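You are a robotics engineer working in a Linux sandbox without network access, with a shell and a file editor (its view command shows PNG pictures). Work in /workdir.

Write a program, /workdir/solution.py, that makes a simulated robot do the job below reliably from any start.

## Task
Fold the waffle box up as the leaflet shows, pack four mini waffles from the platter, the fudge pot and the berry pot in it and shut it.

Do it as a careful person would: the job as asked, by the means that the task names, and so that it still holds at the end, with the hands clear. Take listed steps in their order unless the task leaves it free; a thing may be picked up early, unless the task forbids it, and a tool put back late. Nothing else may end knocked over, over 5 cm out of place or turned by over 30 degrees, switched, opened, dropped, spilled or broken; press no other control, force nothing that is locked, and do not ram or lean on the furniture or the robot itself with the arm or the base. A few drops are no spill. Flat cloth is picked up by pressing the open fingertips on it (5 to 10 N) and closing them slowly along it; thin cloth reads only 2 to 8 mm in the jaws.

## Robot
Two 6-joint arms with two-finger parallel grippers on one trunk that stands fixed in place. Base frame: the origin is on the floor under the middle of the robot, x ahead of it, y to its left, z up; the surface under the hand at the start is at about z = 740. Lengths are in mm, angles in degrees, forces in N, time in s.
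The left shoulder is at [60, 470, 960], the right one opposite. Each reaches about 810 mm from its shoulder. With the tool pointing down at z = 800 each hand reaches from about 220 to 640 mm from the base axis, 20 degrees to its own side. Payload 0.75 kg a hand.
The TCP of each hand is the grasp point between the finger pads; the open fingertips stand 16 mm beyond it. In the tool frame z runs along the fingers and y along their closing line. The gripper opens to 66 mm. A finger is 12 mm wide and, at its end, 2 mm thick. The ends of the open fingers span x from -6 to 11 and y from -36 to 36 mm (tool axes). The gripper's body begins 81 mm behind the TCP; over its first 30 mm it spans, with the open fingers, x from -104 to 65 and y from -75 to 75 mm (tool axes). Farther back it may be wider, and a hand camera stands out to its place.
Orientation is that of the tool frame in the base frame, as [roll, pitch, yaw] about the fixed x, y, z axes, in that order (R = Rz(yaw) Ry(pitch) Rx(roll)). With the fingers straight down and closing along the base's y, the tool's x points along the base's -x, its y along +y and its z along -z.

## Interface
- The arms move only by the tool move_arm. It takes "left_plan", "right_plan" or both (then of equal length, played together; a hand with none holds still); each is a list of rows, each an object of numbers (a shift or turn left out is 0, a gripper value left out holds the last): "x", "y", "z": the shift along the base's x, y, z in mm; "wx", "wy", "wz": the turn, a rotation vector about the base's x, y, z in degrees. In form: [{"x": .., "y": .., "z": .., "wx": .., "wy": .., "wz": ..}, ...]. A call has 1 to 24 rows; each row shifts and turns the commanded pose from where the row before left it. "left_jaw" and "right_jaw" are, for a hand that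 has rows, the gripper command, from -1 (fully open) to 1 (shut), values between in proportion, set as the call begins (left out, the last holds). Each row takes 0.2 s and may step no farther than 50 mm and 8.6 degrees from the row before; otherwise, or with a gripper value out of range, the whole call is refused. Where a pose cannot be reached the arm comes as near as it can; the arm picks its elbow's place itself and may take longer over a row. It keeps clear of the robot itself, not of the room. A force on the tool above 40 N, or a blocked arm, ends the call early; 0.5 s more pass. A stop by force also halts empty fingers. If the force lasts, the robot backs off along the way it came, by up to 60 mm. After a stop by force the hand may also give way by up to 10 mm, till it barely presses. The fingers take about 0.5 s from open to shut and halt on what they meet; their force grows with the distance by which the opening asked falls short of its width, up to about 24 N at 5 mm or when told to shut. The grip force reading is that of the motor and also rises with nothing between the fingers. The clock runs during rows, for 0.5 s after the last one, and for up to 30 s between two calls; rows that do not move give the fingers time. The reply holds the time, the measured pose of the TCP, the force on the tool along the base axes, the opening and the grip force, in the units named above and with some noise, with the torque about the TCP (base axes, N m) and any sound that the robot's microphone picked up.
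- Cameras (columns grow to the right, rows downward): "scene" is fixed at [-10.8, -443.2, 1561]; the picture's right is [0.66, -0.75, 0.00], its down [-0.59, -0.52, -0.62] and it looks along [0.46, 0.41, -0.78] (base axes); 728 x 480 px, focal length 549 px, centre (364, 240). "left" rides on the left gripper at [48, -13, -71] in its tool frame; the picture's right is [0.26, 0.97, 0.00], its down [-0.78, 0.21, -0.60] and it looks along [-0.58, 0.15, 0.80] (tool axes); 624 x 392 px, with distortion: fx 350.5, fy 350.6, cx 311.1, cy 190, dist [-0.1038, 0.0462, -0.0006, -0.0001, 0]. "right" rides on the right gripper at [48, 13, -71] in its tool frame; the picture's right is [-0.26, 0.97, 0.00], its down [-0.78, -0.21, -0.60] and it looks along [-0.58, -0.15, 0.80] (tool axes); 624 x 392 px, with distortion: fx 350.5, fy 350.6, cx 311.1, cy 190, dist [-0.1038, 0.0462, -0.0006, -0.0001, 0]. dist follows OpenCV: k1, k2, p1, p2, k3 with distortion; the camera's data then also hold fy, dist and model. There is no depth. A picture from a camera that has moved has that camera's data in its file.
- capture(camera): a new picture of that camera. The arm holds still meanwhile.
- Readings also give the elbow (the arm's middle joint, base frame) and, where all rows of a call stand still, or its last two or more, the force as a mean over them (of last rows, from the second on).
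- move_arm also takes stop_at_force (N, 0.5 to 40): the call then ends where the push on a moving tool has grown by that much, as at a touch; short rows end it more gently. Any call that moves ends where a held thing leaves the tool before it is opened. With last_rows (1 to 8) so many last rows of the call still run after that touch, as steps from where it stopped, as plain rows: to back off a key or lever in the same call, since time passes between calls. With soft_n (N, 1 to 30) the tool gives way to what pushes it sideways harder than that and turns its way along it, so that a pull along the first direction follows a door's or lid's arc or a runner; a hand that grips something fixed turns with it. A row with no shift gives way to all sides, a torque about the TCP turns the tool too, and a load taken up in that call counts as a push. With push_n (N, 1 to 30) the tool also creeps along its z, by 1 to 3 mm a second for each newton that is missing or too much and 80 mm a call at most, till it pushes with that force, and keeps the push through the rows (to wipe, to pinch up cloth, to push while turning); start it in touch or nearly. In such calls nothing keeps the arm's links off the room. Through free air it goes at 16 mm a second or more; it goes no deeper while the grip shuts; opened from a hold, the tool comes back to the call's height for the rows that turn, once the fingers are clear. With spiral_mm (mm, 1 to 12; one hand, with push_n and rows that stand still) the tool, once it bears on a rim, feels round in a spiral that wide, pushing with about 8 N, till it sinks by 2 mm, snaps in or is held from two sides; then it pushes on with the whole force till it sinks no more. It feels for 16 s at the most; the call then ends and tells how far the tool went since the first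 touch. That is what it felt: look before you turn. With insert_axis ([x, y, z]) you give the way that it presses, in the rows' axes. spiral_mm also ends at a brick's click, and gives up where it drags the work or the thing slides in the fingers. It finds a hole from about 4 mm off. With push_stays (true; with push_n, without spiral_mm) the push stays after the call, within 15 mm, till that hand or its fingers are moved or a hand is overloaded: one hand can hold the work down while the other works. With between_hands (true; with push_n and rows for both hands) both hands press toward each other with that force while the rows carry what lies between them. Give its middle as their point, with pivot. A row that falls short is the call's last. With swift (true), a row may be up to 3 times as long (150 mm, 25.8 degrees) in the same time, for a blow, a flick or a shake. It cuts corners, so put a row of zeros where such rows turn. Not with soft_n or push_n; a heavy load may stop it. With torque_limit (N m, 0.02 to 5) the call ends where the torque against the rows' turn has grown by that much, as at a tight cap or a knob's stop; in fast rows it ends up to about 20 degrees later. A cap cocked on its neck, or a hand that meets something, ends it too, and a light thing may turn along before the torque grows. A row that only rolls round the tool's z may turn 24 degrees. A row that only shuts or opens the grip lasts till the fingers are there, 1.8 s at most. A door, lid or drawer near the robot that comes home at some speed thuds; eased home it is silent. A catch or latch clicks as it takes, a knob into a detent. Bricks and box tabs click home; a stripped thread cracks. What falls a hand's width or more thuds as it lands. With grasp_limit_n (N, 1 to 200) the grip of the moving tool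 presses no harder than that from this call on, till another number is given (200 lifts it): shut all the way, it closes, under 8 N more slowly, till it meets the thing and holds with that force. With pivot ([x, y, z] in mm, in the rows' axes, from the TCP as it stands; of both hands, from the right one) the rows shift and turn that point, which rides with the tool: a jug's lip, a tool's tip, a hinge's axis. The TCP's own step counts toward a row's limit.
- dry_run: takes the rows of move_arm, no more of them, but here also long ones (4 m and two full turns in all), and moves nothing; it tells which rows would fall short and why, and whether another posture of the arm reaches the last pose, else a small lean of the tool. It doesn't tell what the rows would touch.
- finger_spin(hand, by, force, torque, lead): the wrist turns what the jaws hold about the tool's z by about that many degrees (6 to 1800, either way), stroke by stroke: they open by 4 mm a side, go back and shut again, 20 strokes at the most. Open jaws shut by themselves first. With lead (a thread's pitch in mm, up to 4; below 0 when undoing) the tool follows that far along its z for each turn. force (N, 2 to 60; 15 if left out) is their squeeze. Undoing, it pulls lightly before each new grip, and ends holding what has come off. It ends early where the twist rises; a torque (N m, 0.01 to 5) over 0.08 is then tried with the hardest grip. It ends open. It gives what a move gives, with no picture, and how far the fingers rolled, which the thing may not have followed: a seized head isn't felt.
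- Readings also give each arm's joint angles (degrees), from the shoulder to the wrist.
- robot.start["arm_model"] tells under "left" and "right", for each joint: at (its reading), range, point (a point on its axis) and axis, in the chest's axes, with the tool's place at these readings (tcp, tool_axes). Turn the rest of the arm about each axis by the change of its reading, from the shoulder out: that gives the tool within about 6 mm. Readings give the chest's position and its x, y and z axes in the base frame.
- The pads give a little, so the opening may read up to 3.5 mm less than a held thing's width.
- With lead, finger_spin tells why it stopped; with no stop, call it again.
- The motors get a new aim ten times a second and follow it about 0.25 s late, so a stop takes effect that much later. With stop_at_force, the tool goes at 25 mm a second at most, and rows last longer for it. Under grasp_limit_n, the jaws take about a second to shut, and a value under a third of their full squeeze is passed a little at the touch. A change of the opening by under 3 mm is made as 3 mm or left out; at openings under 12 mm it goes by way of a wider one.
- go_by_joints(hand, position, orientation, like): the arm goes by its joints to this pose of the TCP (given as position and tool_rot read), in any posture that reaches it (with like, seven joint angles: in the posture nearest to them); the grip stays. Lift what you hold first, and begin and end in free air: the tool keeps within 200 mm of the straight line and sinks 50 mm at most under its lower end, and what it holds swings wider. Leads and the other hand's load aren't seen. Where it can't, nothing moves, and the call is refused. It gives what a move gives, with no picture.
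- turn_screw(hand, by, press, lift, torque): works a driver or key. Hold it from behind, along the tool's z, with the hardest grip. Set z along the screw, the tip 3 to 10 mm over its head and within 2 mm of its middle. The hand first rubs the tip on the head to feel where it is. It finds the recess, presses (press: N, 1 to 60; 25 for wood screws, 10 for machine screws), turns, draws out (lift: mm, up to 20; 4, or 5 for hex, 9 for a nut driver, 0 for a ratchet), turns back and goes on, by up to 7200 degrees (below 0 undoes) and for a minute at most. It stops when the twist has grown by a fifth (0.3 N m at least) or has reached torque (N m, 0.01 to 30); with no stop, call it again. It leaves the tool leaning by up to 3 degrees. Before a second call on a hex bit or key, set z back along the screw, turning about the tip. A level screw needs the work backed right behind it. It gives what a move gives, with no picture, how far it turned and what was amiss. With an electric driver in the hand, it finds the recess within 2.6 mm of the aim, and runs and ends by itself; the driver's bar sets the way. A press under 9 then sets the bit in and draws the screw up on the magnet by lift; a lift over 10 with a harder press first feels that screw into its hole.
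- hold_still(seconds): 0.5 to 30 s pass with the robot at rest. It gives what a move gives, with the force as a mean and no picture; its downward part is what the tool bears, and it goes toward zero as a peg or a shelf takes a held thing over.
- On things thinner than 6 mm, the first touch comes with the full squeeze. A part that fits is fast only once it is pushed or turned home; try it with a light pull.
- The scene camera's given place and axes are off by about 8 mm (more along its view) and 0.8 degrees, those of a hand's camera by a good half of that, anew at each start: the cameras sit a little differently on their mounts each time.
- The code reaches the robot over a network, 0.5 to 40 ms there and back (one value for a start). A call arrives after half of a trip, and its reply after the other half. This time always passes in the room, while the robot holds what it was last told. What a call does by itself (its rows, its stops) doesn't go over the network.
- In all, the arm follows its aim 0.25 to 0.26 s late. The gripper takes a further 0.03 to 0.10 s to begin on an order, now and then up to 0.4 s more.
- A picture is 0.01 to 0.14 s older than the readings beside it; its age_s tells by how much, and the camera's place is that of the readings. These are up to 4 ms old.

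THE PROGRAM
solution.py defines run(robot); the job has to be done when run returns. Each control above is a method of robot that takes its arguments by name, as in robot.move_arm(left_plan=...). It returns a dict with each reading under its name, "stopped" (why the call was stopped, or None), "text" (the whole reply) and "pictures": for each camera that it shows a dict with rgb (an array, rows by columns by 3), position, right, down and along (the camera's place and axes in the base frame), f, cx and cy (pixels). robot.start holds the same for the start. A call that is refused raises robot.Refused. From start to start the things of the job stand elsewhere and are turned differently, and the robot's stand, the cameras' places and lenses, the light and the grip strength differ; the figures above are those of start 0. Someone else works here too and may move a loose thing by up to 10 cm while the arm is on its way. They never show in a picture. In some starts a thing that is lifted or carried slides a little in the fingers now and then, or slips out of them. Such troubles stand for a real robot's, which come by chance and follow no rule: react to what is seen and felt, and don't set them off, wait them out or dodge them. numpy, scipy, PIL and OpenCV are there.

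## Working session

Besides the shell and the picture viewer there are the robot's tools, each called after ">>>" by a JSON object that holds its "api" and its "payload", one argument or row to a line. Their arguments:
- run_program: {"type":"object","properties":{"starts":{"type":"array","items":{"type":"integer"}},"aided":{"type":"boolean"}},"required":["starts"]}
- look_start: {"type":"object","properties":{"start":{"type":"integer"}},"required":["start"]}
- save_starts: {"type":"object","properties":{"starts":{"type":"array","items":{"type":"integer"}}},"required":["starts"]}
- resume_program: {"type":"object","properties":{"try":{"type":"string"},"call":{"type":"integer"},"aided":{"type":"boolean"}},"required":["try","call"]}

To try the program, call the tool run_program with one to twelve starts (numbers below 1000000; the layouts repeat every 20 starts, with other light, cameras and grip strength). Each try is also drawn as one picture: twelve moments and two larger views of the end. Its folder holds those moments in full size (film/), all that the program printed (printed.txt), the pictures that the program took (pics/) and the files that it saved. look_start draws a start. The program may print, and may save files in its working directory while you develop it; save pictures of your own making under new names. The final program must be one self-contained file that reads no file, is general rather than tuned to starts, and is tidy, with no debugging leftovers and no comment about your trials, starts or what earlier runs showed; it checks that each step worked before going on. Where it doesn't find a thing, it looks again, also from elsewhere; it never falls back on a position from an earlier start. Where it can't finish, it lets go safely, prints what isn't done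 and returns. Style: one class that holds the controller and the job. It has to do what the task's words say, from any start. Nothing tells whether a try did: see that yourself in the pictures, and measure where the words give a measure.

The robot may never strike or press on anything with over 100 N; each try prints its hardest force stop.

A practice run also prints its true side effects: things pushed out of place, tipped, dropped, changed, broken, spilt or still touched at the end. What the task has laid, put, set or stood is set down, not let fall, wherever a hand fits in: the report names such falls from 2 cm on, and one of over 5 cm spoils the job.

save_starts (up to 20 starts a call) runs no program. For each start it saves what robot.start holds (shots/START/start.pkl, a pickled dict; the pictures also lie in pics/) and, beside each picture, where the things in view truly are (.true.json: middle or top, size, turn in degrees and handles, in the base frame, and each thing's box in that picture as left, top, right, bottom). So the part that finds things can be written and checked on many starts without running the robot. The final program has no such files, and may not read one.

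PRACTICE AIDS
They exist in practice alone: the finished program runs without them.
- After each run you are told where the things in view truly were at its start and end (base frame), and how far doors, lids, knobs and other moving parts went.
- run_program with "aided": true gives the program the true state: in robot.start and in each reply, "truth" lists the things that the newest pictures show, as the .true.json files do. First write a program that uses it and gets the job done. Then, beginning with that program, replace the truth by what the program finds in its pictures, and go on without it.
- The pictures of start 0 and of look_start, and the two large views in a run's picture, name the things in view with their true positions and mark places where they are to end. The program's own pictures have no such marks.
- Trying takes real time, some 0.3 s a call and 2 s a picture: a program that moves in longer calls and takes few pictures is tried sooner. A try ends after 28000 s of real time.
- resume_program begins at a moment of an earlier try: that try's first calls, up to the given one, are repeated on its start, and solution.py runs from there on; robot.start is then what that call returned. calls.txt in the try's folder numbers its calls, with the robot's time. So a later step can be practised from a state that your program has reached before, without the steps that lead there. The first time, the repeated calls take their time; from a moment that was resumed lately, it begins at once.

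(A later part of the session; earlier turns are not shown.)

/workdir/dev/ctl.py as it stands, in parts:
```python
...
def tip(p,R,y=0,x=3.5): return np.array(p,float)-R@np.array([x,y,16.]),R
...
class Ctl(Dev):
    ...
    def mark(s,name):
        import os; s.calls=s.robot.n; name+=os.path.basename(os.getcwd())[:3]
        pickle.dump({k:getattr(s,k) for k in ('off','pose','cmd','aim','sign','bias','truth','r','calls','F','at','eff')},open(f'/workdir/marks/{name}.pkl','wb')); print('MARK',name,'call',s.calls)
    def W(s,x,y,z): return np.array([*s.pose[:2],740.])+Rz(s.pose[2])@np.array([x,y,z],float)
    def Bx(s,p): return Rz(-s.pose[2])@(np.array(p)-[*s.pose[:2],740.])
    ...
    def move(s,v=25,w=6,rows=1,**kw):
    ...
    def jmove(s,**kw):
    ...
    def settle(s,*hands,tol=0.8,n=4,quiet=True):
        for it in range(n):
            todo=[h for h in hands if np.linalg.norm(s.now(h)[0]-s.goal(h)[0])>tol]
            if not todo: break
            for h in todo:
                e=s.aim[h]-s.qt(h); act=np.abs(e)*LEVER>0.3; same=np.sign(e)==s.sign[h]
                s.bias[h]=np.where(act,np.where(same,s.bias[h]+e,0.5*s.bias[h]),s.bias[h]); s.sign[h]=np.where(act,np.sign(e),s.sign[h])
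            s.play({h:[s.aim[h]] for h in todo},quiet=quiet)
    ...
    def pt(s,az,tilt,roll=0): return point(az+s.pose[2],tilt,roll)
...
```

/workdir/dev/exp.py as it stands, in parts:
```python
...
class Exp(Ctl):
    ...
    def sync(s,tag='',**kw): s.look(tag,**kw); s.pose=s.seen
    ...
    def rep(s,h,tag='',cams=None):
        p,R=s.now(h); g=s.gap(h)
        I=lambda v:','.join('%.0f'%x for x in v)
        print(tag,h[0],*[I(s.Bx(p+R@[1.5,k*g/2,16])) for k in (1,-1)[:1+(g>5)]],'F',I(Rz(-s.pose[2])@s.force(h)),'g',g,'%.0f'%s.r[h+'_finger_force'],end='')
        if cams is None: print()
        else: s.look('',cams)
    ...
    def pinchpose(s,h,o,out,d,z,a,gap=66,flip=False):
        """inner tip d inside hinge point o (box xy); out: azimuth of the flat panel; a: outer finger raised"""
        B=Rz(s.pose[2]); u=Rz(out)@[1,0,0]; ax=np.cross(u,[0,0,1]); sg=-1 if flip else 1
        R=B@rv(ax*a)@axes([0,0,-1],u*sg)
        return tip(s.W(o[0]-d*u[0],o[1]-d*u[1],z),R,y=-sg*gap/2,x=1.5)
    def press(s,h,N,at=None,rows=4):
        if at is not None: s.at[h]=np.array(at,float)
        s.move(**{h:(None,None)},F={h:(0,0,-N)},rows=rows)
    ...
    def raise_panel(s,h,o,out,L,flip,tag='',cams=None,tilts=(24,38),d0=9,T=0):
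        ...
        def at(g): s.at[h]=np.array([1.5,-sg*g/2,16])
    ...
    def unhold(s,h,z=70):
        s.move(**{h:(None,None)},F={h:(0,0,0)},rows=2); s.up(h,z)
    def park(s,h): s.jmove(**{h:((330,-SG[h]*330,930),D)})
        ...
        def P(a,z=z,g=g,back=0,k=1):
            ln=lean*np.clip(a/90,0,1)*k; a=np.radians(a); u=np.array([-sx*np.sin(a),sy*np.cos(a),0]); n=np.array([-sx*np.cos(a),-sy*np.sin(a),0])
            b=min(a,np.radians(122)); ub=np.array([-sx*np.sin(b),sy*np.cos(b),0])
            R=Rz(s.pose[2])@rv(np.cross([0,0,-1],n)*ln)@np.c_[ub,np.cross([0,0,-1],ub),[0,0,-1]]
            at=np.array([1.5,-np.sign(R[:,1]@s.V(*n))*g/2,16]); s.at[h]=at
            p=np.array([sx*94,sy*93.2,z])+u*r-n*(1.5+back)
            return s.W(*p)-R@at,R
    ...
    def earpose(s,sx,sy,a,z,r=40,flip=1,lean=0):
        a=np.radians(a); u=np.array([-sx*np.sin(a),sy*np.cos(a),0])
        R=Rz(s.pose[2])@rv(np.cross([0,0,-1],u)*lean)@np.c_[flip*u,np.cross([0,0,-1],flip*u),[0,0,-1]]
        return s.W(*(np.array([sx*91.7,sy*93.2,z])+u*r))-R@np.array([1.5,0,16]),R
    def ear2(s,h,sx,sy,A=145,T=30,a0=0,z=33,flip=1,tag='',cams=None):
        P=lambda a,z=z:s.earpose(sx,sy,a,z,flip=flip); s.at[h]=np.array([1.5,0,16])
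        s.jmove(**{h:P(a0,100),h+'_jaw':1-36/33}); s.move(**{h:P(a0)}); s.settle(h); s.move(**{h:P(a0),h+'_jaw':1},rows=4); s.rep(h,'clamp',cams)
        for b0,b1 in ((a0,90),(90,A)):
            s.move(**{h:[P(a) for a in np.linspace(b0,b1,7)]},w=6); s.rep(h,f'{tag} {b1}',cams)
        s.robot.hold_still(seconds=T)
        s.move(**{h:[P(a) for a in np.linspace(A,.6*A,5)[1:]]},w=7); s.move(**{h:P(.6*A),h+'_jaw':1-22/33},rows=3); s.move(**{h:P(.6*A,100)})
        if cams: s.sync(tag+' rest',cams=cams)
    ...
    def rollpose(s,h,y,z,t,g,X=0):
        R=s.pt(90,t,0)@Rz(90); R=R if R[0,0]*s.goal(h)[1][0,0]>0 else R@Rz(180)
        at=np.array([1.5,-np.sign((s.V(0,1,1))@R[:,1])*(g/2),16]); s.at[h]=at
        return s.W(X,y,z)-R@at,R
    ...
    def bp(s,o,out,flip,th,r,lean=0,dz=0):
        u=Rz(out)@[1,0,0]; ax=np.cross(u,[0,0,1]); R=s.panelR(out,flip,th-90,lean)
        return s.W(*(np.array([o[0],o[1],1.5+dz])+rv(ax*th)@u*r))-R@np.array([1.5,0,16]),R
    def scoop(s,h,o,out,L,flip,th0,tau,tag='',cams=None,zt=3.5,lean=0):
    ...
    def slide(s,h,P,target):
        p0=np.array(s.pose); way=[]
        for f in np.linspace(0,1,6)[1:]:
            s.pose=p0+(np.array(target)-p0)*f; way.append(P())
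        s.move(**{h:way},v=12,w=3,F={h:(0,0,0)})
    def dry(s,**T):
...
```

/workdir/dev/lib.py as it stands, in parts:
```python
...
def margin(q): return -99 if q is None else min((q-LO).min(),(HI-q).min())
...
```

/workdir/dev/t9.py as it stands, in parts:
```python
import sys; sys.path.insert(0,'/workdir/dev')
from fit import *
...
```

>>> {"api": "resume_program", "payload": {
  "try": "067_start3",
  "call": 313,
  "aided": true
}}

```text
start 3: the program ran to its end; ended at 555 s after 21 calls; force stops 0; side effects: wx box is still touched; picture: runs/069_start3/film.png
truly, at the start (base frame, mm): waffle box middle [473.0, 55.0, 741.0], turned -14.0 degrees; mini waffle middle [399.0, -221.0, 758.0], turned -96.0 degrees; waffle box inside top [473.0, 56.0, 743.0], turned -14.0 degrees; mini waffle middle [387.0, -305.0, 758.0], turned -101.0 degrees; mini waffle middle [472.0, -317.0, 758.0], turned -95.0 degrees; mini waffle middle [484.0, -234.0, 758.0], turned -100.0 degrees; fudge pot middle [569.0, -246.0, 764.0], turned -89.0 degrees; berry pot middle [557.0, -329.0, 764.0], turned -109.0 degrees; waffle box left side middle [359.0, 84.0, 741.0], turned to 0.0 degrees (shut 90.0, open 0.0); waffle box left front ear middle [329.0, -35.0, 741.0], turned to -0.0 degrees (shut 90.0, open 0.0); platter middle [477.0, -275.0, 744.0], turned -98.0 degrees; waffle box front wall middle [442.0, -64.0, 741.0], turned to -0.0 degrees (shut 90.0, open 0.0); waffle box wall top middle [435.0, -92.0, 741.0], turned to -0.0 degrees (shut 90.0, open 0.0); waffle box inner wall middle [428.0, -119.0, 741.0], turned to 0.0 degrees (shut 90.0, open 0.0); waffle box left back ear middle [389.0, 202.0, 741.0], turned to 0.0 degrees (shut 90.0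, open 0.0); waffle box back wall middle [503.0, 173.0, 741.0], turned to -0.0 degrees (shut 90.0, open 0.0)
truly, at the end (base frame, mm): waffle box middle [356.0, 52.0, 741.0], turned -9.0 degrees; mini waffle middle [399.0, -221.0, 758.0], turned -96.0 degrees; waffle box inside top [356.0, 54.0, 743.0], turned -9.0 degrees; mini waffle middle [387.0, -305.0, 758.0], turned -101.0 degrees; mini waffle middle [472.0, -317.0, 758.0], turned -95.0 degrees; mini waffle middle [484.0, -234.0, 758.0], turned -100.0 degrees; fudge pot middle [569.0, -246.0, 764.0], turned -89.0 degrees; berry pot middle [557.0, -329.0, 764.0], turned -109.0 degrees; waffle box front wall middle [341.0, -44.0, 767.0], turned to 89.5 degrees (shut 90.0, open 0.0); waffle box inner wall middle [342.0, -37.0, 768.0], turned to 98.3 degrees (shut 90.0, open 0.0); waffle box wall top middle [342.0, -41.0, 793.0], turned to 80.8 degrees (shut 90.0, open 0.0); waffle box back wall middle [374.0, 173.0, 741.0], turned to 0.2 degrees (shut 90.0, open 0.0); waffle box left side middle [265.0, 66.0, 767.0], turned to 90.1 degrees (shut 90.0, open 0.0); waffle box left back ear middle [280.0, 186.0, 767.0], turned to -7.6 degrees (shut 90.0, open 0.0); waffle box right side middle [446.0, 38.0, 767.0], turned to 90.4 degrees (shut 90.0, open 0.0); waffle box right back ear middle [469.0, 157.0, 767.0], turned to -9.4 degrees (shut 90.0, open 0.0)
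truly, parts that move: waffle box left side turns from 90 (shut) to 0 (open) degrees: 0 at the start, 0 to 91.5 on the way, 90.1 at the end; waffle box left front ear turns from 90 (shut) to 0 (open) degrees: -0 at the start, -0 to 95 on the way, 89.6 at the end; waffle box front wall turns from 90 (shut) to 0 (open) degrees: -0 at the start, -0 to 90 on the way, 89.5 at the end; waffle box wall top turns from 90 (shut) to 0 (open) degrees: -0 at the start, -0 to 98 on the way, 80.8 at the end; waffle box inner wall turns from 90 (shut) to 0 (open) degrees: 0 at the start, 0 to 109.6 on the way, 98.3 at the end; waffle box left back ear turns from 90 (shut) to 0 (open) degrees: 0 at the start, -7.6 to 0 on the way, -7.6 at the end; waffle box back wall turns from 90 (shut) to 0 (open) degrees: -0 at the start, -0 to 0.3 on the way, 0.2 at the end; waffle box right front ear turns from 90 (shut) to 0 (open) degrees: 87.5 at the start, 87.5 to 94.7 on the way, 89.6 at the end
[]12 r -2,-88,13 -2,-96,13 F 2,9,-4 g 8.7 13   (355.4,51.8,-8.7|0) fw=90 in=110 top=71 N=90 Nbe=-8 F=90 Fbe=-9
    {'fw': 90.0, 'top': 70.6, 'in': 109.5, 'Nfe': 95.0, 'Ffe': 94.7}
[]8 r -2,-88,13 -2,-96,13 F -1,5,-7 g 8.7 8   (355.4,51.8,-8.7|0) fw=90 in=109 top=71 N=90 Nbe=-8 F=90 Fbe=-9
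    {'fw': 90.0, 'top': 70.7, 'in': 109.4, 'Nfe': 95.0, 'Ffe': 94.7}
[]5 r -2,-88,13 -2,-97,13 F -0,4,-6 g 9.0 6   (355.2,51.4,-8.6|0) fw=90 in=109 top=71 N=90 Nbe=-8 F=90 Fbe=-9
    {'fw': 89.9, 'top': 70.7, 'in': 109.4, 'Nfe': 95.0, 'Ffe': 94.7}
[]3 r -2,-88,13 -2,-97,13 F 0,7,-5 g 9.3 3   (355.2,51.4,-8.6|0) fw=90 in=109 top=71 N=90 Nbe=-8 F=90 Fbe=-9
    {'fw': 89.9, 'top': 71.1, 'in': 109.0, 'Nfe': 95.0, 'Ffe': 94.7}
[]2 r -2,-88,13 -2,-97,13 F 0,6,-6 g 9.3 3   (355.2,51.4,-8.6|0) fw=90 in=109 top=71 N=90 Nbe=-8 F=90 Fbe=-9
    {'fw': 89.9, 'top': 71.4, 'in': 108.7, 'Nfe': 95.0, 'Ffe': 94.7}
MARK m069 call 328
  NOTE heard click, click
down r -2,-88,6 -2,-97,6 F 0,6,7 g 9.6 4   (355.2,51.4,-8.6|0) fw=90 in=99 top=81 N=90 Nbe=-8 F=90 Fbe=-9
    {'fw': 89.6, 'top': 81.0, 'in': 99.4, 'Nfe': 95.0, 'Ffe': 94.7}
[]open r -1,-84,5 -1,-116,5 F -3,-5,17 g 32.2 0   (355.4,51.8,-8.7|0) fw=90 in=98 top=81 N=90 Nbe=-8 F=90 Fbe=-9
    {'fw': 89.5, 'top': 80.8, 'in': 98.3, 'Nfe': 95.0, 'Ffe': 94.7}
MARK k069 call 334
```

```bash
cd /workdir
cat > solution.py <<'E'
import sys; sys.path.insert(0,'/workdir/dev')
from exp import *
def run(robot):
    d=Exp(robot,'/workdir/marks/k069.pkl'); cams=['right','scene']
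    h='right'
    def ang(): print('   ',{k:d.ang[k] for k in ('fw','top','in','N','F')})
    A=lambda *a:d.rollpose(h,*a,X=0)
    d.move(right=A(-108,20,0,33),F={h:(0,0,0)},grasp_limit_n=200); d.move(right=A(-108,80,0,33))
    R=d.pt(90,0,0); d.at[h]=np.array([3.5,0,16]); P=lambda z:tip(d.W(0,-92,z),R)
    d.move(right=P(75),right_jaw=-1); d.move(right=P(62)); d.settle(h); d.move(right=P(57),v=3)
    d.move(right=P(55),F={h:(0,0,-15)},rows=5); d.rep(h,'press',cams); ang()
    d.move(right=P(57),F={h:(0,0,0)},rows=2); d.move(right=P(100)); d.robot.hold_still(seconds=5); d.rep(h,'up',cams); ang()
    d.unhold('left',90); d.move(right=P(100)); d.jmove(left=d.earpose(-1,1,-8,110)); d.sync('',cams=['left','scene']); d.mark('l')
    for X in (0,55,-55):
      for rs in (1,-1):
        Rr=d.pt(90,0,90*rs); pr=tip(d.W(X,-93.3,25),Rr)
        o=[]
        for sx in (-1,1):
            for fl in (1,-1):
                L=[d.earpose(sx,1,a,33,flip=fl) for a in (-8,45,100,147)]
                t=d.dry(left=L,right=[pr]*4); o.append('ok' if 'every row' in t else t[-60:].replace('\n',' '))
        print(X,rs,'cam',d.Bx(pr[0]+Rr[:,0]*50)[0].round(),o)
E
```

```text
(no output)
```

>>> {"api": "resume_program", "payload": {
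  "try": "069_start3",
  "call": 334,
  "aided": true
}}

```text
start 3: the program ran to its end; ended at 583 s after 47 calls; force stops 0; side effects: none; picture: runs/070_start3/film.png
truly, at the start (base frame, mm): waffle box middle [473.0, 55.0, 741.0], turned -14.0 degrees; mini waffle middle [399.0, -221.0, 758.0], turned -96.0 degrees; waffle box inside top [473.0, 56.0, 743.0], turned -14.0 degrees; mini waffle middle [387.0, -305.0, 758.0], turned -101.0 degrees; mini waffle middle [472.0, -317.0, 758.0], turned -95.0 degrees; mini waffle middle [484.0, -234.0, 758.0], turned -100.0 degrees; fudge pot middle [569.0, -246.0, 764.0], turned -89.0 degrees; berry pot middle [557.0, -329.0, 764.0], turned -109.0 degrees; waffle box left side middle [359.0, 84.0, 741.0], turned to 0.0 degrees (shut 90.0, open 0.0); waffle box left front ear middle [329.0, -35.0, 741.0], turned to -0.0 degrees (shut 90.0, open 0.0); platter middle [477.0, -275.0, 744.0], turned -98.0 degrees; waffle box front wall middle [442.0, -64.0, 741.0], turned to -0.0 degrees (shut 90.0, open 0.0); waffle box wall top middle [435.0, -92.0, 741.0], turned to -0.0 degrees (shut 90.0, open 0.0); waffle box inner wall middle [428.0, -119.0, 741.0], turned to 0.0 degrees (shut 90.0, open 0.0); waffle box left back ear middle [389.0, 202.0, 741.0], turned to 0.0 degrees (shut 90.0, open 0.0); waffle box back wall middle [503.0, 173.0, 741.0], turned to -0.0 degrees (shut 90.0, open 0.0)
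truly, at the end (base frame, mm): waffle box middle [355.0, 52.0, 741.0], turned -9.0 degrees; mini waffle middle [399.0, -221.0, 758.0], turned -96.0 degrees; waffle box inside top [356.0, 54.0, 743.0], turned -9.0 degrees; mini waffle middle [387.0, -305.0, 758.0], turned -101.0 degrees; mini waffle middle [472.0, -317.0, 758.0], turned -95.0 degrees; mini waffle middle [484.0, -234.0, 758.0], turned -100.0 degrees; fudge pot middle [569.0, -246.0, 764.0], turned -89.0 degrees; berry pot middle [557.0, -329.0, 764.0], turned -109.0 degrees; waffle box wall top middle [341.0, -40.0, 793.0], turned to 89.1 degrees (shut 90.0, open 0.0); waffle box inner wall middle [342.0, -37.0, 768.0], turned to 90.1 degrees (shut 90.0, open 0.0); waffle box front wall middle [341.0, -44.0, 767.0], turned to 89.4 degrees (shut 90.0, open 0.0); waffle box left back ear middle [280.0, 187.0, 767.0], turned to -7.6 degrees (shut 90.0, open 0.0); waffle box right side middle [446.0, 38.0, 767.0], turned to 90.3 degrees (shut 90.0, open 0.0); waffle box back wall middle [374.0, 173.0, 742.0], turned to 0.1 degrees (shut 90.0, open 0.0); waffle box left side middle [265.0, 66.0, 767.0], turned to 90.1 degrees (shut 90.0, open 0.0); waffle box left lid wing middle [286.0, 308.0, 742.0], turned to 0.1 degrees (shut 90.0, open 0.0)
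truly, parts that move: waffle box left side turns from 90 (shut) to 0 (open) degrees: 0 at the start, 0 to 90.2 on the way, 90.1 at the end; waffle box left front ear turns from 90 (shut) to 0 (open) degrees: -0 at the start, -0 to -0 on the way, -0 at the end; waffle box front wall turns from 90 (shut) to 0 (open) degrees: -0 at the start, -0 to 90 on the way, 89.4 at the end; waffle box wall top turns from 90 (shut) to 0 (open) degrees: -0 at the start, -0 to 89.1 on the way, 89.1 at the end; waffle box inner wall turns from 90 (shut) to 0 (open) degrees: 0 at the start, 0 to 109.6 on the way, 90.1 at the end; waffle box left back ear turns from 90 (shut) to 0 (open) degrees: 0 at the start, -7.6 to 0 on the way, -7.6 at the end; waffle box back wall turns from 90 (shut) to 0 (open) degrees: -0 at the start, -0 to 0.3 on the way, 0.1 at the end; waffle box right side turns from 90 (shut) to 0 (open) degrees: 90.5 at the start, 90.3 to 90.5 on the way, 90.3 at the end
press r -32,-91,56 34,-91,56 F 2,3,20 g 66.1 0   (355.4,51.8,-8.7|0) top=89 in=90 fw=90 N=90 Nbe=-8 F=90 Fbe=-9
    {'fw': 89.7, 'top': 89.0, 'in': 90.2, 'N': 90.1, 'F': 90.3}
up r -30,-90,102 36,-90,102 F 0,2,-3 g 66.1 0   (355.4,51.8,-8.7|0) top=89 fw=89 N=90 Nbe=-8 F=90 Fbe=-9
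    {'fw': 89.4, 'top': 89.1, 'in': 90.2, 'N': 90.1, 'F': 90.3}
   (355.2,52.2,-8.7|0) top=89 in=90 fw=89 Nbe=-8 F=90 N=90
MARK l070 call 357
0 1 cam -47.0 ['0 degrees; another posture of the arm reaches the last pose)', 'ok', 'ok', '0 degrees; another posture of the arm reaches the last pose)']
0 -1 cam 46.0 ['0 degrees; another posture of the arm reaches the last pose)', 'ok', 'ok', '0 degrees; another posture of the arm reaches the last pose)']
55 1 cam 8.0 ['0 degrees; another posture of the arm reaches the last pose)', 'ok', 'ok', '0 degrees; another posture of the arm reaches the last pose)']
55 -1 cam 101.0 ['0 degrees; another posture of the arm reaches the last pose)', 'ok', 'ok', '0 degrees; another posture of the arm reaches the last pose)']
-55 1 cam -101.0 ['0 degrees; another posture of the arm reaches the last pose)', 'ok', 'ok', '0 degrees; another posture of the arm reaches the last pose)']
-55 -1 cam -8.0 ['0 degrees; another posture of the arm reaches the last pose)', 'ok', 'ok', '0 degrees; another posture of the arm reaches the last pose)']
```

```bash
cd /workdir; cat > dev/t10.py <<'E'
import sys; sys.path.insert(0,'/workdir/dev')
from exp import *
class G(Exp):
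    def __init__(s,pose): s.pose=pose
def path(h,ps):
    q=None; m=999; s5=999; Q=[]
    for p,R in ps:
        q=ik(h,p,R,q)
        if q is None: return -99,0,None
        m=min(m,margin(q)); s5=min(s5,abs(q[4])); Q.append(q)
    return int(m),int(s5),np.array(Q)
if __name__=='__main__':
  for pose in [(358,50,-8),(385,50,0),(400,30,0),(400,30,15),(400,0,-15),(380,0,0),(420,0,20),(370,-30,0)]:
    g=G(pose); print(pose)
    print('  ears',[(sx,fl,path('left',[g.earpose(sx,1,a,33,flip=fl) for a in np.linspace(-8,147,12)])[:2]) for sx in (-1,1) for fl in (1,-1)])
    for name,o,out,A in (('Nw',(-87.3,250),180,146),('Fw',(87.3,250),0,146),('flap',(0,331),90,108)):
        res=[]
        for flip in (False,True):
            a=path('left',[g.pinchpose('left',o,out,6,3,t,50,flip) for t in np.linspace(-3,38,8)])[:2]
            b=[path('left',[g.bp(o,out,flip,t,28,ln) for t in np.linspace(75,A,14)])[:2] for ln in (-15,0,15)]
            res.append((flip,a,b))
        print('  ',name,*res)
E
python3 dev/t10.py
```

```text
(358, 50, -8)
  ears [(-1, 1, (-14, 39)), (-1, -1, (33, 39)), (1, 1, (23, 56)), (1, -1, (-98, 56))]
   Nw (False, (34, 21), [(6, 33), (17, 15), (18, 10)]) (True, (34, 21), [(14, 33), (17, 15), (18, 9)])
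   Fw (False, (26, 10), [(-84, 8), (23, 11), (20, 31)]) (True, (-52, 10), [(-2, 9), (-89, 11), (-69, 30)])
   flap (False, (35, 34), [(45, 17), (44, 39), (36, 59)]) (True, (-58, 34), [(-62, 16), (-40, 38), (-31, 59)])
(385, 50, 0)
  ears [(-1, 1, (-7, 41)), (-1, -1, (25, 40)), (1, 1, (22, 57)), (1, -1, (-104, 56))]
   Nw (False, (35, 22), [(1, 37), (8, 18), (21, 4)]) (True, (35, 22), [(15, 37), (18, 18), (20, 4)])
   Fw (False, (28, 15), [(-86, 5), (26, 15), (21, 35)]) (True, (-48, 14), [(-15, 5), (-86, 15), (-66, 35)])
   flap (False, (36, 31), [(40, 13), (45, 35), (38, 55)]) (True, (0, 31), [(-70, 13), (-47, 35), (-37, 55)])
(400, 30, 0)
  ears [(-1, 1, (-7, 44)), (-1, -1, (25, 43)), (1, 1, (16, 61)), (1, -1, (-105, 60))]
   Nw (False, (32, 24), [(3, 39), (11, 20), (18, 4)]) (True, (32, 25), [(12, 40), (15, 21), (18, 4)])
   Fw (False, (25, 16), [(-87, 3), (22, 17), (17, 37)]) (True, (-39, 16), [(-18, 3), (-82, 17), (-61, 37)])
   flap (False, (33, 33), [(43, 15), (42, 37), (35, 57)]) (True, (3, 33), [(-68, 14), (-47, 36), (-37, 56)])
(400, 30, 15)
  ears [(-1, 1, (10, 44)), (-1, -1, (4, 44)), (1, 1, (22, 55)), (1, -1, (-120, 55))]
   Nw (False, (9, 24), [(-68, 48), (-74, 28), (-84, 6)]) (True, (38, 25), [(20, 48), (24, 29), (27, 7)])
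   Fw (False, (35, 24), [(35, 5), (34, 25), (28, 45)]) (True, (-50, 23), [(-102, 4), (-81, 25), (-62, 45)])
   flap (False, (37, 22), [(-1, 2), (34, 23), (43, 42)]) (True, (24, 22), [(3, 2), (-66, 22), (-52, 42)])
(400, 0, -15)
  ears [(-1, 1, (-23, 47)), (-1, -1, (29, 47)), (1, 1, (-1, 72)), (1, -1, (-92, 71))]
   Nw (False, (22, 31), [(-4, 35), (0, 20), (2, 18)]) (True, (22, 31), [(-4, 36), (-1, 20), (2, 18)])
   Fw (False, (7, 10), [(-80, 10), (-99, 0), (-99, 0)]) (True, (6, 10), [(0, 10), (-99, 0), (-99, 0)])
   flap (False, (24, 47), [(39, 27), (32, 50), (22, 73)]) (True, (-45, 46), [(-45, 27), (-31, 50), (-24, 73)])
(380, 0, 0)
  ears [(-1, 1, (-3, 45)), (-1, -1, (20, 45)), (1, 1, (14, 62)), (1, -1, (-108, 61))]
   Nw (False, (33, 25), [(0, 42), (4, 23), (19, 3)]) (True, (32, 26), [(12, 43), (16, 23), (19, 3)])
   Fw (False, (26, 19), [(26, 0), (23, 20), (18, 40)]) (True, (-38, 19), [(27, 1), (-80, 20), (-59, 40)])
   flap (False, (33, 31), [(41, 12), (42, 34), (35, 54)]) (True, (9, 31), [(-72, 12), (-52, 34), (-41, 54)])
(420, 0, 20)
  ears [(-1, 1, (16, 50)), (-1, -1, (-2, 49)), (1, 1, (15, 59)), (1, -1, (-126, 58))]
   Nw (False, (0, 29), [(-63, 54), (-70, 34), (-80, 12)]) (True, (36, 30), [(18, 54), (23, 34), (27, 12)])
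   Fw (False, (34, 30), [(34, 10), (32, 31), (27, 52)]) (True, (-45, 29), [(-95, 10), (-73, 31), (-56, 51)])
   flap (False, (35, 22), [(27, 3), (34, 19), (41, 38)]) (True, (35, 22), [(27, 4), (7, 19), (0, 38)])
(370, -30, 0)
  ears [(-1, 1, (0, 48)), (-1, -1, (17, 47)), (1, 1, (10, 64)), (1, -1, (-111, 64))]
   Nw (False, (28, 28), [(0, 46), (1, 26), (19, 4)]) (True, (31, 28), [(11, 46), (15, 26), (19, 5)])
   Fw (False, (25, 22), [(23, 2), (22, 23), (16, 43)]) (True, (-34, 22), [(26, 2), (-76, 23), (-55, 43)])
   flap (False, (31, 31), [(41, 11), (41, 32), (35, 53)]) (True, (14, 31), [(-74, 10), (-55, 32), (-44, 52)])
```

```bash
cd /workdir; cat > solution.py <<'E'
import sys; sys.path.insert(0,'/workdir/dev')
from exp import *
def run(robot):
    d=Exp(robot,'/workdir/marks/l070.pkl'); cams=['left','scene']
    h='right'; C=lambda z:tip(d.W(0,-93.3,z),d.pt(90,0,90),x=1.5); d.at[h]=np.array([1.5,0,16])
    d.move(right=C(90),right_jaw=1-36/33); d.move(right=C(25)); d.settle(h); d.move(right=C(25),right_jaw=1,rows=5); d.press(h,12); d.rep(h,'clamped',cams)
    d.ear2('left',-1,1,A=147,a0=-8,flip=-1,tag='Nbe',cams=cams)
    d.ear2('left',1,1,A=147,a0=-8,flip=1,tag='Fbe',cams=cams)
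    d.jmove(left=((300,330,900),D)); d.press(h,0); d.slide(h,lambda:C(25.5),(400,30,15)); d.move(right=C(25),right_jaw=1-30/33,rows=3); d.move(right=C(100)); d.park(h); d.sync('moved',cams=cams); d.mark('m')
E
```

```text
(no output)
```

>>> {"api": "resume_program", "payload": {
  "try": "070_start3",
  "call": 357,
  "aided": true
}}

```text
start 3: the program ran to its end; ended at 708 s after 55 calls; force stops 0; side effects: none; picture: runs/071_start3/film.png
truly, at the start (base frame, mm): waffle box middle [473.0, 55.0, 741.0], turned -14.0 degrees; mini waffle middle [399.0, -221.0, 758.0], turned -96.0 degrees; waffle box inside top [473.0, 56.0, 743.0], turned -14.0 degrees; mini waffle middle [387.0, -305.0, 758.0], turned -101.0 degrees; mini waffle middle [472.0, -317.0, 758.0], turned -95.0 degrees; mini waffle middle [484.0, -234.0, 758.0], turned -100.0 degrees; fudge pot middle [569.0, -246.0, 764.0], turned -89.0 degrees; berry pot middle [557.0, -329.0, 764.0], turned -109.0 degrees; waffle box left side middle [359.0, 84.0, 741.0], turned to 0.0 degrees (shut 90.0, open 0.0); waffle box left front ear middle [329.0, -35.0, 741.0], turned to -0.0 degrees (shut 90.0, open 0.0); platter middle [477.0, -275.0, 744.0], turned -98.0 degrees; waffle box front wall middle [442.0, -64.0, 741.0], turned to -0.0 degrees (shut 90.0, open 0.0); waffle box wall top middle [435.0, -92.0, 741.0], turned to -0.0 degrees (shut 90.0, open 0.0); waffle box inner wall middle [428.0, -119.0, 741.0], turned to 0.0 degrees (shut 90.0, open 0.0); waffle box left back ear middle [389.0, 202.0, 741.0], turned to 0.0 degrees (shut 90.0, open 0.0); waffle box back wall middle [503.0, 173.0, 741.0], turned to -0.0 degrees (shut 90.0, open 0.0)
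truly, at the end (base frame, mm): waffle box middle [400.0, 27.0, 742.0], turned 14.0 degrees; mini waffle middle [399.0, -221.0, 758.0], turned -96.0 degrees; waffle box inside top [400.0, 29.0, 743.0], turned 14.0 degrees; mini waffle middle [387.0, -305.0, 758.0], turned -101.0 degrees; mini waffle middle [472.0, -317.0, 758.0], turned -95.0 degrees; mini waffle middle [484.0, -234.0, 758.0], turned -100.0 degrees; fudge pot middle [569.0, -246.0, 764.0], turned -89.0 degrees; berry pot middle [557.0, -329.0, 764.0], turned -109.0 degrees; waffle box lid flap middle [312.0, 368.0, 742.0], turned to 0.0 degrees (shut 90.0, open 0.0); waffle box lid middle [340.0, 259.0, 741.0], turned to 0.2 degrees (shut 90.0, open 0.0); waffle box left lid wing middle [236.0, 236.0, 742.0], turned to 0.1 degrees (shut 90.0, open 0.0); waffle box right lid wing middle [443.0, 289.0, 742.0], turned to 0.2 degrees (shut 90.0, open 0.0); platter middle [477.0, -275.0, 744.0], turned -98.0 degrees; waffle box back wall middle [370.0, 146.0, 742.0], turned to -0.2 degrees (shut 90.0, open 0.0); waffle box left back ear middle [316.0, 103.0, 767.0], turned to 88.2 degrees (shut 90.0, open 0.0); waffle box right back ear middle [438.0, 134.0, 767.0], turned to 87.6 degrees (shut 90.0, open 0.0)
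truly, parts that move: waffle box left side turns from 90 (shut) to 0 (open) degrees: 0 at the start, 0 to 90.4 on the way, 90.3 at the end; waffle box left front ear turns from 90 (shut) to 0 (open) degrees: -0 at the start, -0 to -0 on the way, -0 at the end; waffle box front wall turns from 90 (shut) to 0 (open) degrees: -0 at the start, -0 to 90 on the way, 89.4 at the end; waffle box wall top turns from 90 (shut) to 0 (open) degrees: -0 at the start, -0 to 89.5 on the way, 88.4 at the end; waffle box inner wall turns from 90 (shut) to 0 (open) degrees: 0 at the start, 0 to 98.3 on the way, 90.8 at the end; waffle box left back ear turns from 90 (shut) to 0 (open) degrees: 0 at the start, -8.6 to 147.4 on the way, 88.2 at the end; waffle box back wall turns from 90 (shut) to 0 (open) degrees: -0 at the start, -1.3 to 0.2 on the way, -0.2 at the end; waffle box right side turns from 90 (shut) to 0 (open) degrees: 90.4 at the start, 89.9 to 90.4 on the way, 90 at the end
clamped r -0,-89,26 -0,-97,26 F 1,-1,16 g 8.4 26   (354.6,50.4,-9.0|0) top=89 in=91 fw=90 Nbe=-8 F=90 N=90
clamp l -99,134,33 F 5,-5,1 g 2.0 26   (354.4,50.2,-8.7|0) in=91 top=89 fw=90 Nbe=-9 F=90 N=90
Nbe 90 l -50,94,33 F -0,0,2 g 2.0 26   (354.2,50.6,-8.6|0) in=91 top=89 fw=90 Nbe=88 N=89 F=90 Fbe=-9
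Nbe 147 l -71,56,34 F 5,-6,-5 g 2.0 26   (351.4,52.0,-8.1|0) in=91 top=89 fw=90 Nbe=147 N=89 F=90 Fbe=-9
  Nbe rest (351.2,53.4,-8.6|0) in=91 fw=90 top=89 Nbe=88 F=90 N=90 Fbe=-9
clamp l 98,133,32 F 0,-0,4 g 2.0 27   (351.2,53.2,-8.7|0) in=91 fw=90 top=89 Fbe=-8 F=90 N=90
Fbe 90 l 51,95,32 F -3,3,0 g 2.0 26   (350.8,53.4,-8.5|0) in=91 fw=90 top=89 Fbe=89 F=90 Nbe=88 N=90
Fbe 147 l 67,60,33 F -4,4,2 g 2.0 26   (350.6,53.2,-8.2|0) in=91 fw=90 top=89 Fbe=146 F=90 N=90 Nbe=88
  Fbe rest (351.0,52.6,-8.7|0) in=91 fw=90 top=90 Fbe=88 F=90 N=90 Nbe=88
  moved (398.9,26.9,13.8|0) Nbe=88 Fbe=88
MARK m071 call 412
```

```bash
cd /workdir; cat > solution.py <<'E'
import sys; sys.path.insert(0,'/workdir/dev')
from exp import *
def run(robot):
    d=Exp(robot,'/workdir/marks/m071.pkl'); cams=['left','scene']
    h='right'; C=lambda z:tip(d.W(0,-93.3,z),d.pt(90,0,90),x=1.5); d.at[h]=np.array([1.5,0,16])
    d.jmove(right=C(100),right_jaw=1-36/33); d.move(right=C(25)); d.settle(h); d.move(right=C(25),right_jaw=1,rows=5)
    d.slide(h,lambda:C(25.5),(405,37,3)); d.move(right=C(25),right_jaw=1-30/33,rows=3); d.move(right=C(100)); d.park(h); d.sync('moved',cams=cams); d.mark('m')
    h='left'
    for nm,o,out,flip,ln in (('Nw',(-87.3,250),180,True,0),('Fw',(87.3,250),0,False,12)):
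        d.raise_panel(h,o,out,42.7,flip,nm,cams,tilts=(26,38,38),d0=7,T=5); d.mark('p'+nm)
        r=d.scoop(h,o,out,42.7,flip,d.ang[nm],15,nm,cams,lean=ln)
        B=lambda a,r=r:d.bp(o,out,flip,a,r,ln)
        d.move(left=[B(a) for a in np.linspace(80,146,9)],w=5,F={h:(0,0,-5)}); d.rep(h,'bent',cams); d.mark('b'+nm); d.robot.hold_still(seconds=30)
        d.move(left=[B(a) for a in np.linspace(146,90,6)],w=6,F={h:(0,0,0)}); d.move(left=B(90),left_jaw=1-25/33,rows=3); d.move(left=B(90,95)); d.sync('rest',cams=cams)
    d.mark('n')
E
```

```text
(no output)
```

>>> {"api": "resume_program", "payload": {
  "try": "071_start3",
  "call": 412,
  "aided": true
}}

```text
start 3: the program ran to its end; ended at 940 s after 137 calls; force stops 1, the hardest at 43 N; side effects: none; picture: runs/072_start3/film.png
truly, at the start (base frame, mm): waffle box middle [473.0, 55.0, 741.0], turned -14.0 degrees; mini waffle middle [399.0, -221.0, 758.0], turned -96.0 degrees; waffle box inside top [473.0, 56.0, 743.0], turned -14.0 degrees; mini waffle middle [387.0, -305.0, 758.0], turned -101.0 degrees; mini waffle middle [472.0, -317.0, 758.0], turned -95.0 degrees; mini waffle middle [484.0, -234.0, 758.0], turned -100.0 degrees; fudge pot middle [569.0, -246.0, 764.0], turned -89.0 degrees; berry pot middle [557.0, -329.0, 764.0], turned -109.0 degrees; waffle box left side middle [359.0, 84.0, 741.0], turned to 0.0 degrees (shut 90.0, open 0.0); waffle box left front ear middle [329.0, -35.0, 741.0], turned to -0.0 degrees (shut 90.0, open 0.0); platter middle [477.0, -275.0, 744.0], turned -98.0 degrees; waffle box front wall middle [442.0, -64.0, 741.0], turned to -0.0 degrees (shut 90.0, open 0.0); waffle box wall top middle [435.0, -92.0, 741.0], turned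 to -0.0 degrees (shut 90.0, open 0.0); waffle box inner wall middle [428.0, -119.0, 741.0], turned to 0.0 degrees (shut 90.0, open 0.0); waffle box left back ear middle [389.0, 202.0, 741.0], turned to 0.0 degrees (shut 90.0, open 0.0); waffle box back wall middle [503.0, 173.0, 741.0], turned to -0.0 degrees (shut 90.0, open 0.0)
truly, at the end (base frame, mm): waffle box middle [410.0, 31.0, 741.0], turned 3.0 degrees; mini waffle middle [399.0, -221.0, 758.0], turned -96.0 degrees; waffle box inside top [410.0, 33.0, 743.0], turned 3.0 degrees; mini waffle middle [387.0, -305.0, 758.0], turned -101.0 degrees; mini waffle middle [472.0, -317.0, 758.0], turned -95.0 degrees; mini waffle middle [484.0, -234.0, 758.0], turned -100.0 degrees; fudge pot middle [569.0, -246.0, 764.0], turned -89.0 degrees; berry pot middle [557.0, -329.0, 764.0], turned -109.0 degrees; waffle box right lid wing middle [487.0, 278.0, 762.0], turned to 85.4 degrees (shut 90.0, open 0.0); waffle box lid middle [399.0, 270.0, 741.0], turned to -0.0 degrees (shut 90.0, open 0.0); waffle box right back ear middle [469.0, 129.0, 767.0], turned to 87.2 degrees (shut 90.0, open 0.0); waffle box lid flap middle [393.0, 383.0, 742.0], turned to 0.4 degrees (shut 90.0, open 0.0); waffle box back wall middle [404.0, 154.0, 741.0], turned to 0.0 degrees (shut 90.0, open 0.0); waffle box left lid wing middle [309.0, 270.0, 762.0], turned to 84.2 degrees (shut 90.0, open 0.0); waffle box left back ear middle [343.0, 123.0, 767.0], turned to 87.8 degrees (shut 90.0, open 0.0); platter middle [477.0, -275.0, 744.0], turned -98.0 degrees
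truly, parts that move: waffle box left side turns from 90 (shut) to 0 (open) degrees: 0 at the start, 0 to 90.4 on the way, 90.3 at the end; waffle box left front ear turns from 90 (shut) to 0 (open) degrees: -0 at the start, -0 to -0 on the way, -0 at the end; waffle box front wall turns from 90 (shut) to 0 (open) degrees: -0 at the start, -0 to 90 on the way, 89.4 at the end; waffle box wall top turns from 90 (shut) to 0 (open) degrees: -0 at the start, -0 to 89.5 on the way, 87.7 at the end; waffle box inner wall turns from 90 (shut) to 0 (open) degrees: 0 at the start, 0 to 91.9 on the way, 91.5 at the end; waffle box left back ear turns from 90 (shut) to 0 (open) degrees: 0 at the start, -8.6 to 147.4 on the way, 87.8 at the end; waffle box back wall turns from 90 (shut) to 0 (open) degrees: -0 at the start, -1.3 to 0.6 on the way, 0 at the end; waffle box right side turns from 90 (shut) to 0 (open) degrees: 90.3 at the start, 89.8 to 90.3 on the way, 89.8 at the end
  moved (403.0,36.2,3.6|0) Nbe=88 Fbe=88
MARK m072 call 425
Nw sq0 l -82,251,3 -130,251,0 F -3,3,26 g 48.7 10
Nw tilt0 l -81,251,3 -123,251,24 F -4,5,26 g 46.7 10   (403.0,35.7,3.7|0) Nw=34 Nbe=88 Fbe=88
  NOTE stopped in row 2 (left hand) the force on the tool passed its limit at 43 N (the readings are from after the stop); the commanded pose is now the measured one
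  Nw back0 (404.2,34.2,3.3|0) Nw=15 Nbe=88 Fbe=88
Nw sq1 l -82,251,3 -129,250,1 F -6,4,29 g 46.4 13
Nw tilt1 l -84,250,3 -115,250,29 F -2,2,24 g 40.6 2   (405.0,33.7,3.7|0) Nw=62 Nbe=88 Fbe=88
  Nw back1 (409.2,30.7,3.3|0) Nw=33 Nbe=88 Fbe=88
Nw sq2 l -83,251,3 -124,250,1 F -0,3,25 g 40.3 1
Nw tilt2 l -82,251,4 -112,250,28 F -2,3,26 g 38.0 0   (410.2,29.7,3.3|0) Nw=69 Nbe=88 Fbe=87
  Nw back2 (412.9,27.7,2.9|0) Nw=39 Nbe=88 Fbe=87
MARK pNw072 call 462
Nw under l -90,252,11 -123,252,2 F -2,3,2 g 34.2 0   (413.2,28.2,3.3|0) Nw=34 Nbe=88 Fbe=87
Nw wedge l -96,248,13 F 1,3,16 g 2.9 26   (411.2,25.2,3.3|0) Nw=68 Nbe=88 Fbe=87
Nw shut r=20 l -93,251,20 F -0,-0,-4 g 2.0 26   (408.1,25.7,2.6|2) Nw=72 Nbe=88 Fbe=87
bent l -66,248,16 F -7,4,18 g 2.0 27   (417.1,22.7,1.4|3) Nw=141 Nbe=88 Fw=3 Fbe=87
MARK bNw072 call 480
  rest (412.0,25.2,2.5|0) Nw=84 Nbe=88 Fbe=87
Fw sq0 l 131,252,0 83,251,3 F 5,-3,13 g 47.3 8
Fw tilt0 l 124,252,23 84,251,4 F 3,-2,14 g 44.7 7   (412.3,25.7,2.2|0) Fw=33 Fbe=87 Nw=84 Nbe=88
  Fw back0 (411.0,25.2,2.5|0) Fw=14 Fbe=87 Nw=84 Nbe=88
Fw sq1 l 132,251,1 89,251,3 F 8,-3,12 g 43.2 8
Fw tilt1 l 117,252,28 86,251,4 F -1,1,28 g 40.3 2   (413.0,26.2,2.5|0) Fw=59 Fbe=87 Nw=84 Nbe=88
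  WARN left [ 29.  32. 107. -35.  23. -28.] [ -1.   1.  -4.  19.   3. -20.]
  Fw back1 (411.0,25.2,2.5|0) Fw=31 Fbe=87 Nw=84 Nbe=88
Fw sq2 l 128,251,1 88,250,3 F 3,-1,15 g 40.0 1
Fw tilt2 l 116,252,27 85,251,4 F 1,-1,20 g 38.6 0   (411.8,26.2,2.9|0) Fw=58 Fbe=87 Nw=84 Nbe=88
  WARN left [ 29.  32. 107. -35.  23. -28.] [ -1.   1.  -4.  19.   3. -20.]
  Fw back2 (410.2,25.7,3.3|0) Fw=32 Fbe=87 Nw=84 Nbe=88
MARK pFw072 call 525
Fw under l 130,249,5 97,249,14 F 1,-1,1 g 33.6 0   (412.2,27.7,2.7|0) Fw=31 Fbe=87 Nw=84 Nbe=88 F=90
Fw wedge l 119,249,11 106,249,15 F -3,1,14 g 13.6 26   (411.3,27.3,2.8|0) Fw=40 Fbe=87 Nw=84 Nbe=88 F=90
Fw shut r=26 l 98,250,24 F 8,-3,-3 g 2.3 26   (413.3,26.8,3.8|0) Fw=72 Fbe=87 Nw=84 Nbe=88 F=90
bent l 68,249,17 F -1,1,17 g 2.0 26   (411.2,27.2,3.3|1) Fw=144 Nw=84 Fbe=87 Nbe=88
MARK bFw072 call 543
  rest (409.2,31.2,2.2|0) Fw=85 Fbe=87 Nw=84 Nbe=88
MARK n072 call 549
```

```bash
cd /workdir; cat solution.py; ls runs | tail -3; awk 'NR%25==0' runs/072_start3/calls.txt | tail -8
```

```text
import sys; sys.path.insert(0,'/workdir/dev')
from exp import *
def run(robot):
    d=Exp(robot,'/workdir/marks/m071.pkl'); cams=['left','scene']
    h='right'; C=lambda z:tip(d.W(0,-93.3,z),d.pt(90,0,90),x=1.5); d.at[h]=np.array([1.5,0,16])
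    d.jmove(right=C(100),right_jaw=1-36/33); d.move(right=C(25)); d.settle(h); d.move(right=C(25),right_jaw=1,rows=5)
    d.slide(h,lambda:C(25.5),(405,37,3)); d.move(right=C(25),right_jaw=1-30/33,rows=3); d.move(right=C(100)); d.park(h); d.sync('moved',cams=cams); d.mark('m')
    h='left'
    for nm,o,out,flip,ln in (('Nw',(-87.3,250),180,True,0),('Fw',(87.3,250),0,False,12)):
        d.raise_panel(h,o,out,42.7,flip,nm,cams,tilts=(26,38,38),d0=7,T=5); d.mark('p'+nm)
        r=d.scoop(h,o,out,42.7,flip,d.ang[nm],15,nm,cams,lean=ln)
        B=lambda a,r=r:d.bp(o,out,flip,a,r,ln)
        d.move(left=[B(a) for a in np.linspace(80,146,9)],w=5,F={h:(0,0,-5)}); d.rep(h,'bent',cams); d.mark('b'+nm); d.robot.hold_still(seconds=30)
        d.move(left=[B(a) for a in np.linspace(146,90,6)],w=6,F={h:(0,0,0)}); d.move(left=B(90),left_jaw=1-25/33,rows=3); d.move(left=B(90,95)); d.sync('rest',cams=cams)
    d.mark('n')
070_start3
071_start3
072_start3
350 574.0 s capture
375 603.7 s capture
400 694.4 s move_arm
425 722.7 s capture
450 764.0 s capture
475 791.1 s move_arm
500 851.6 s move_arm
525 891.1 s capture
```

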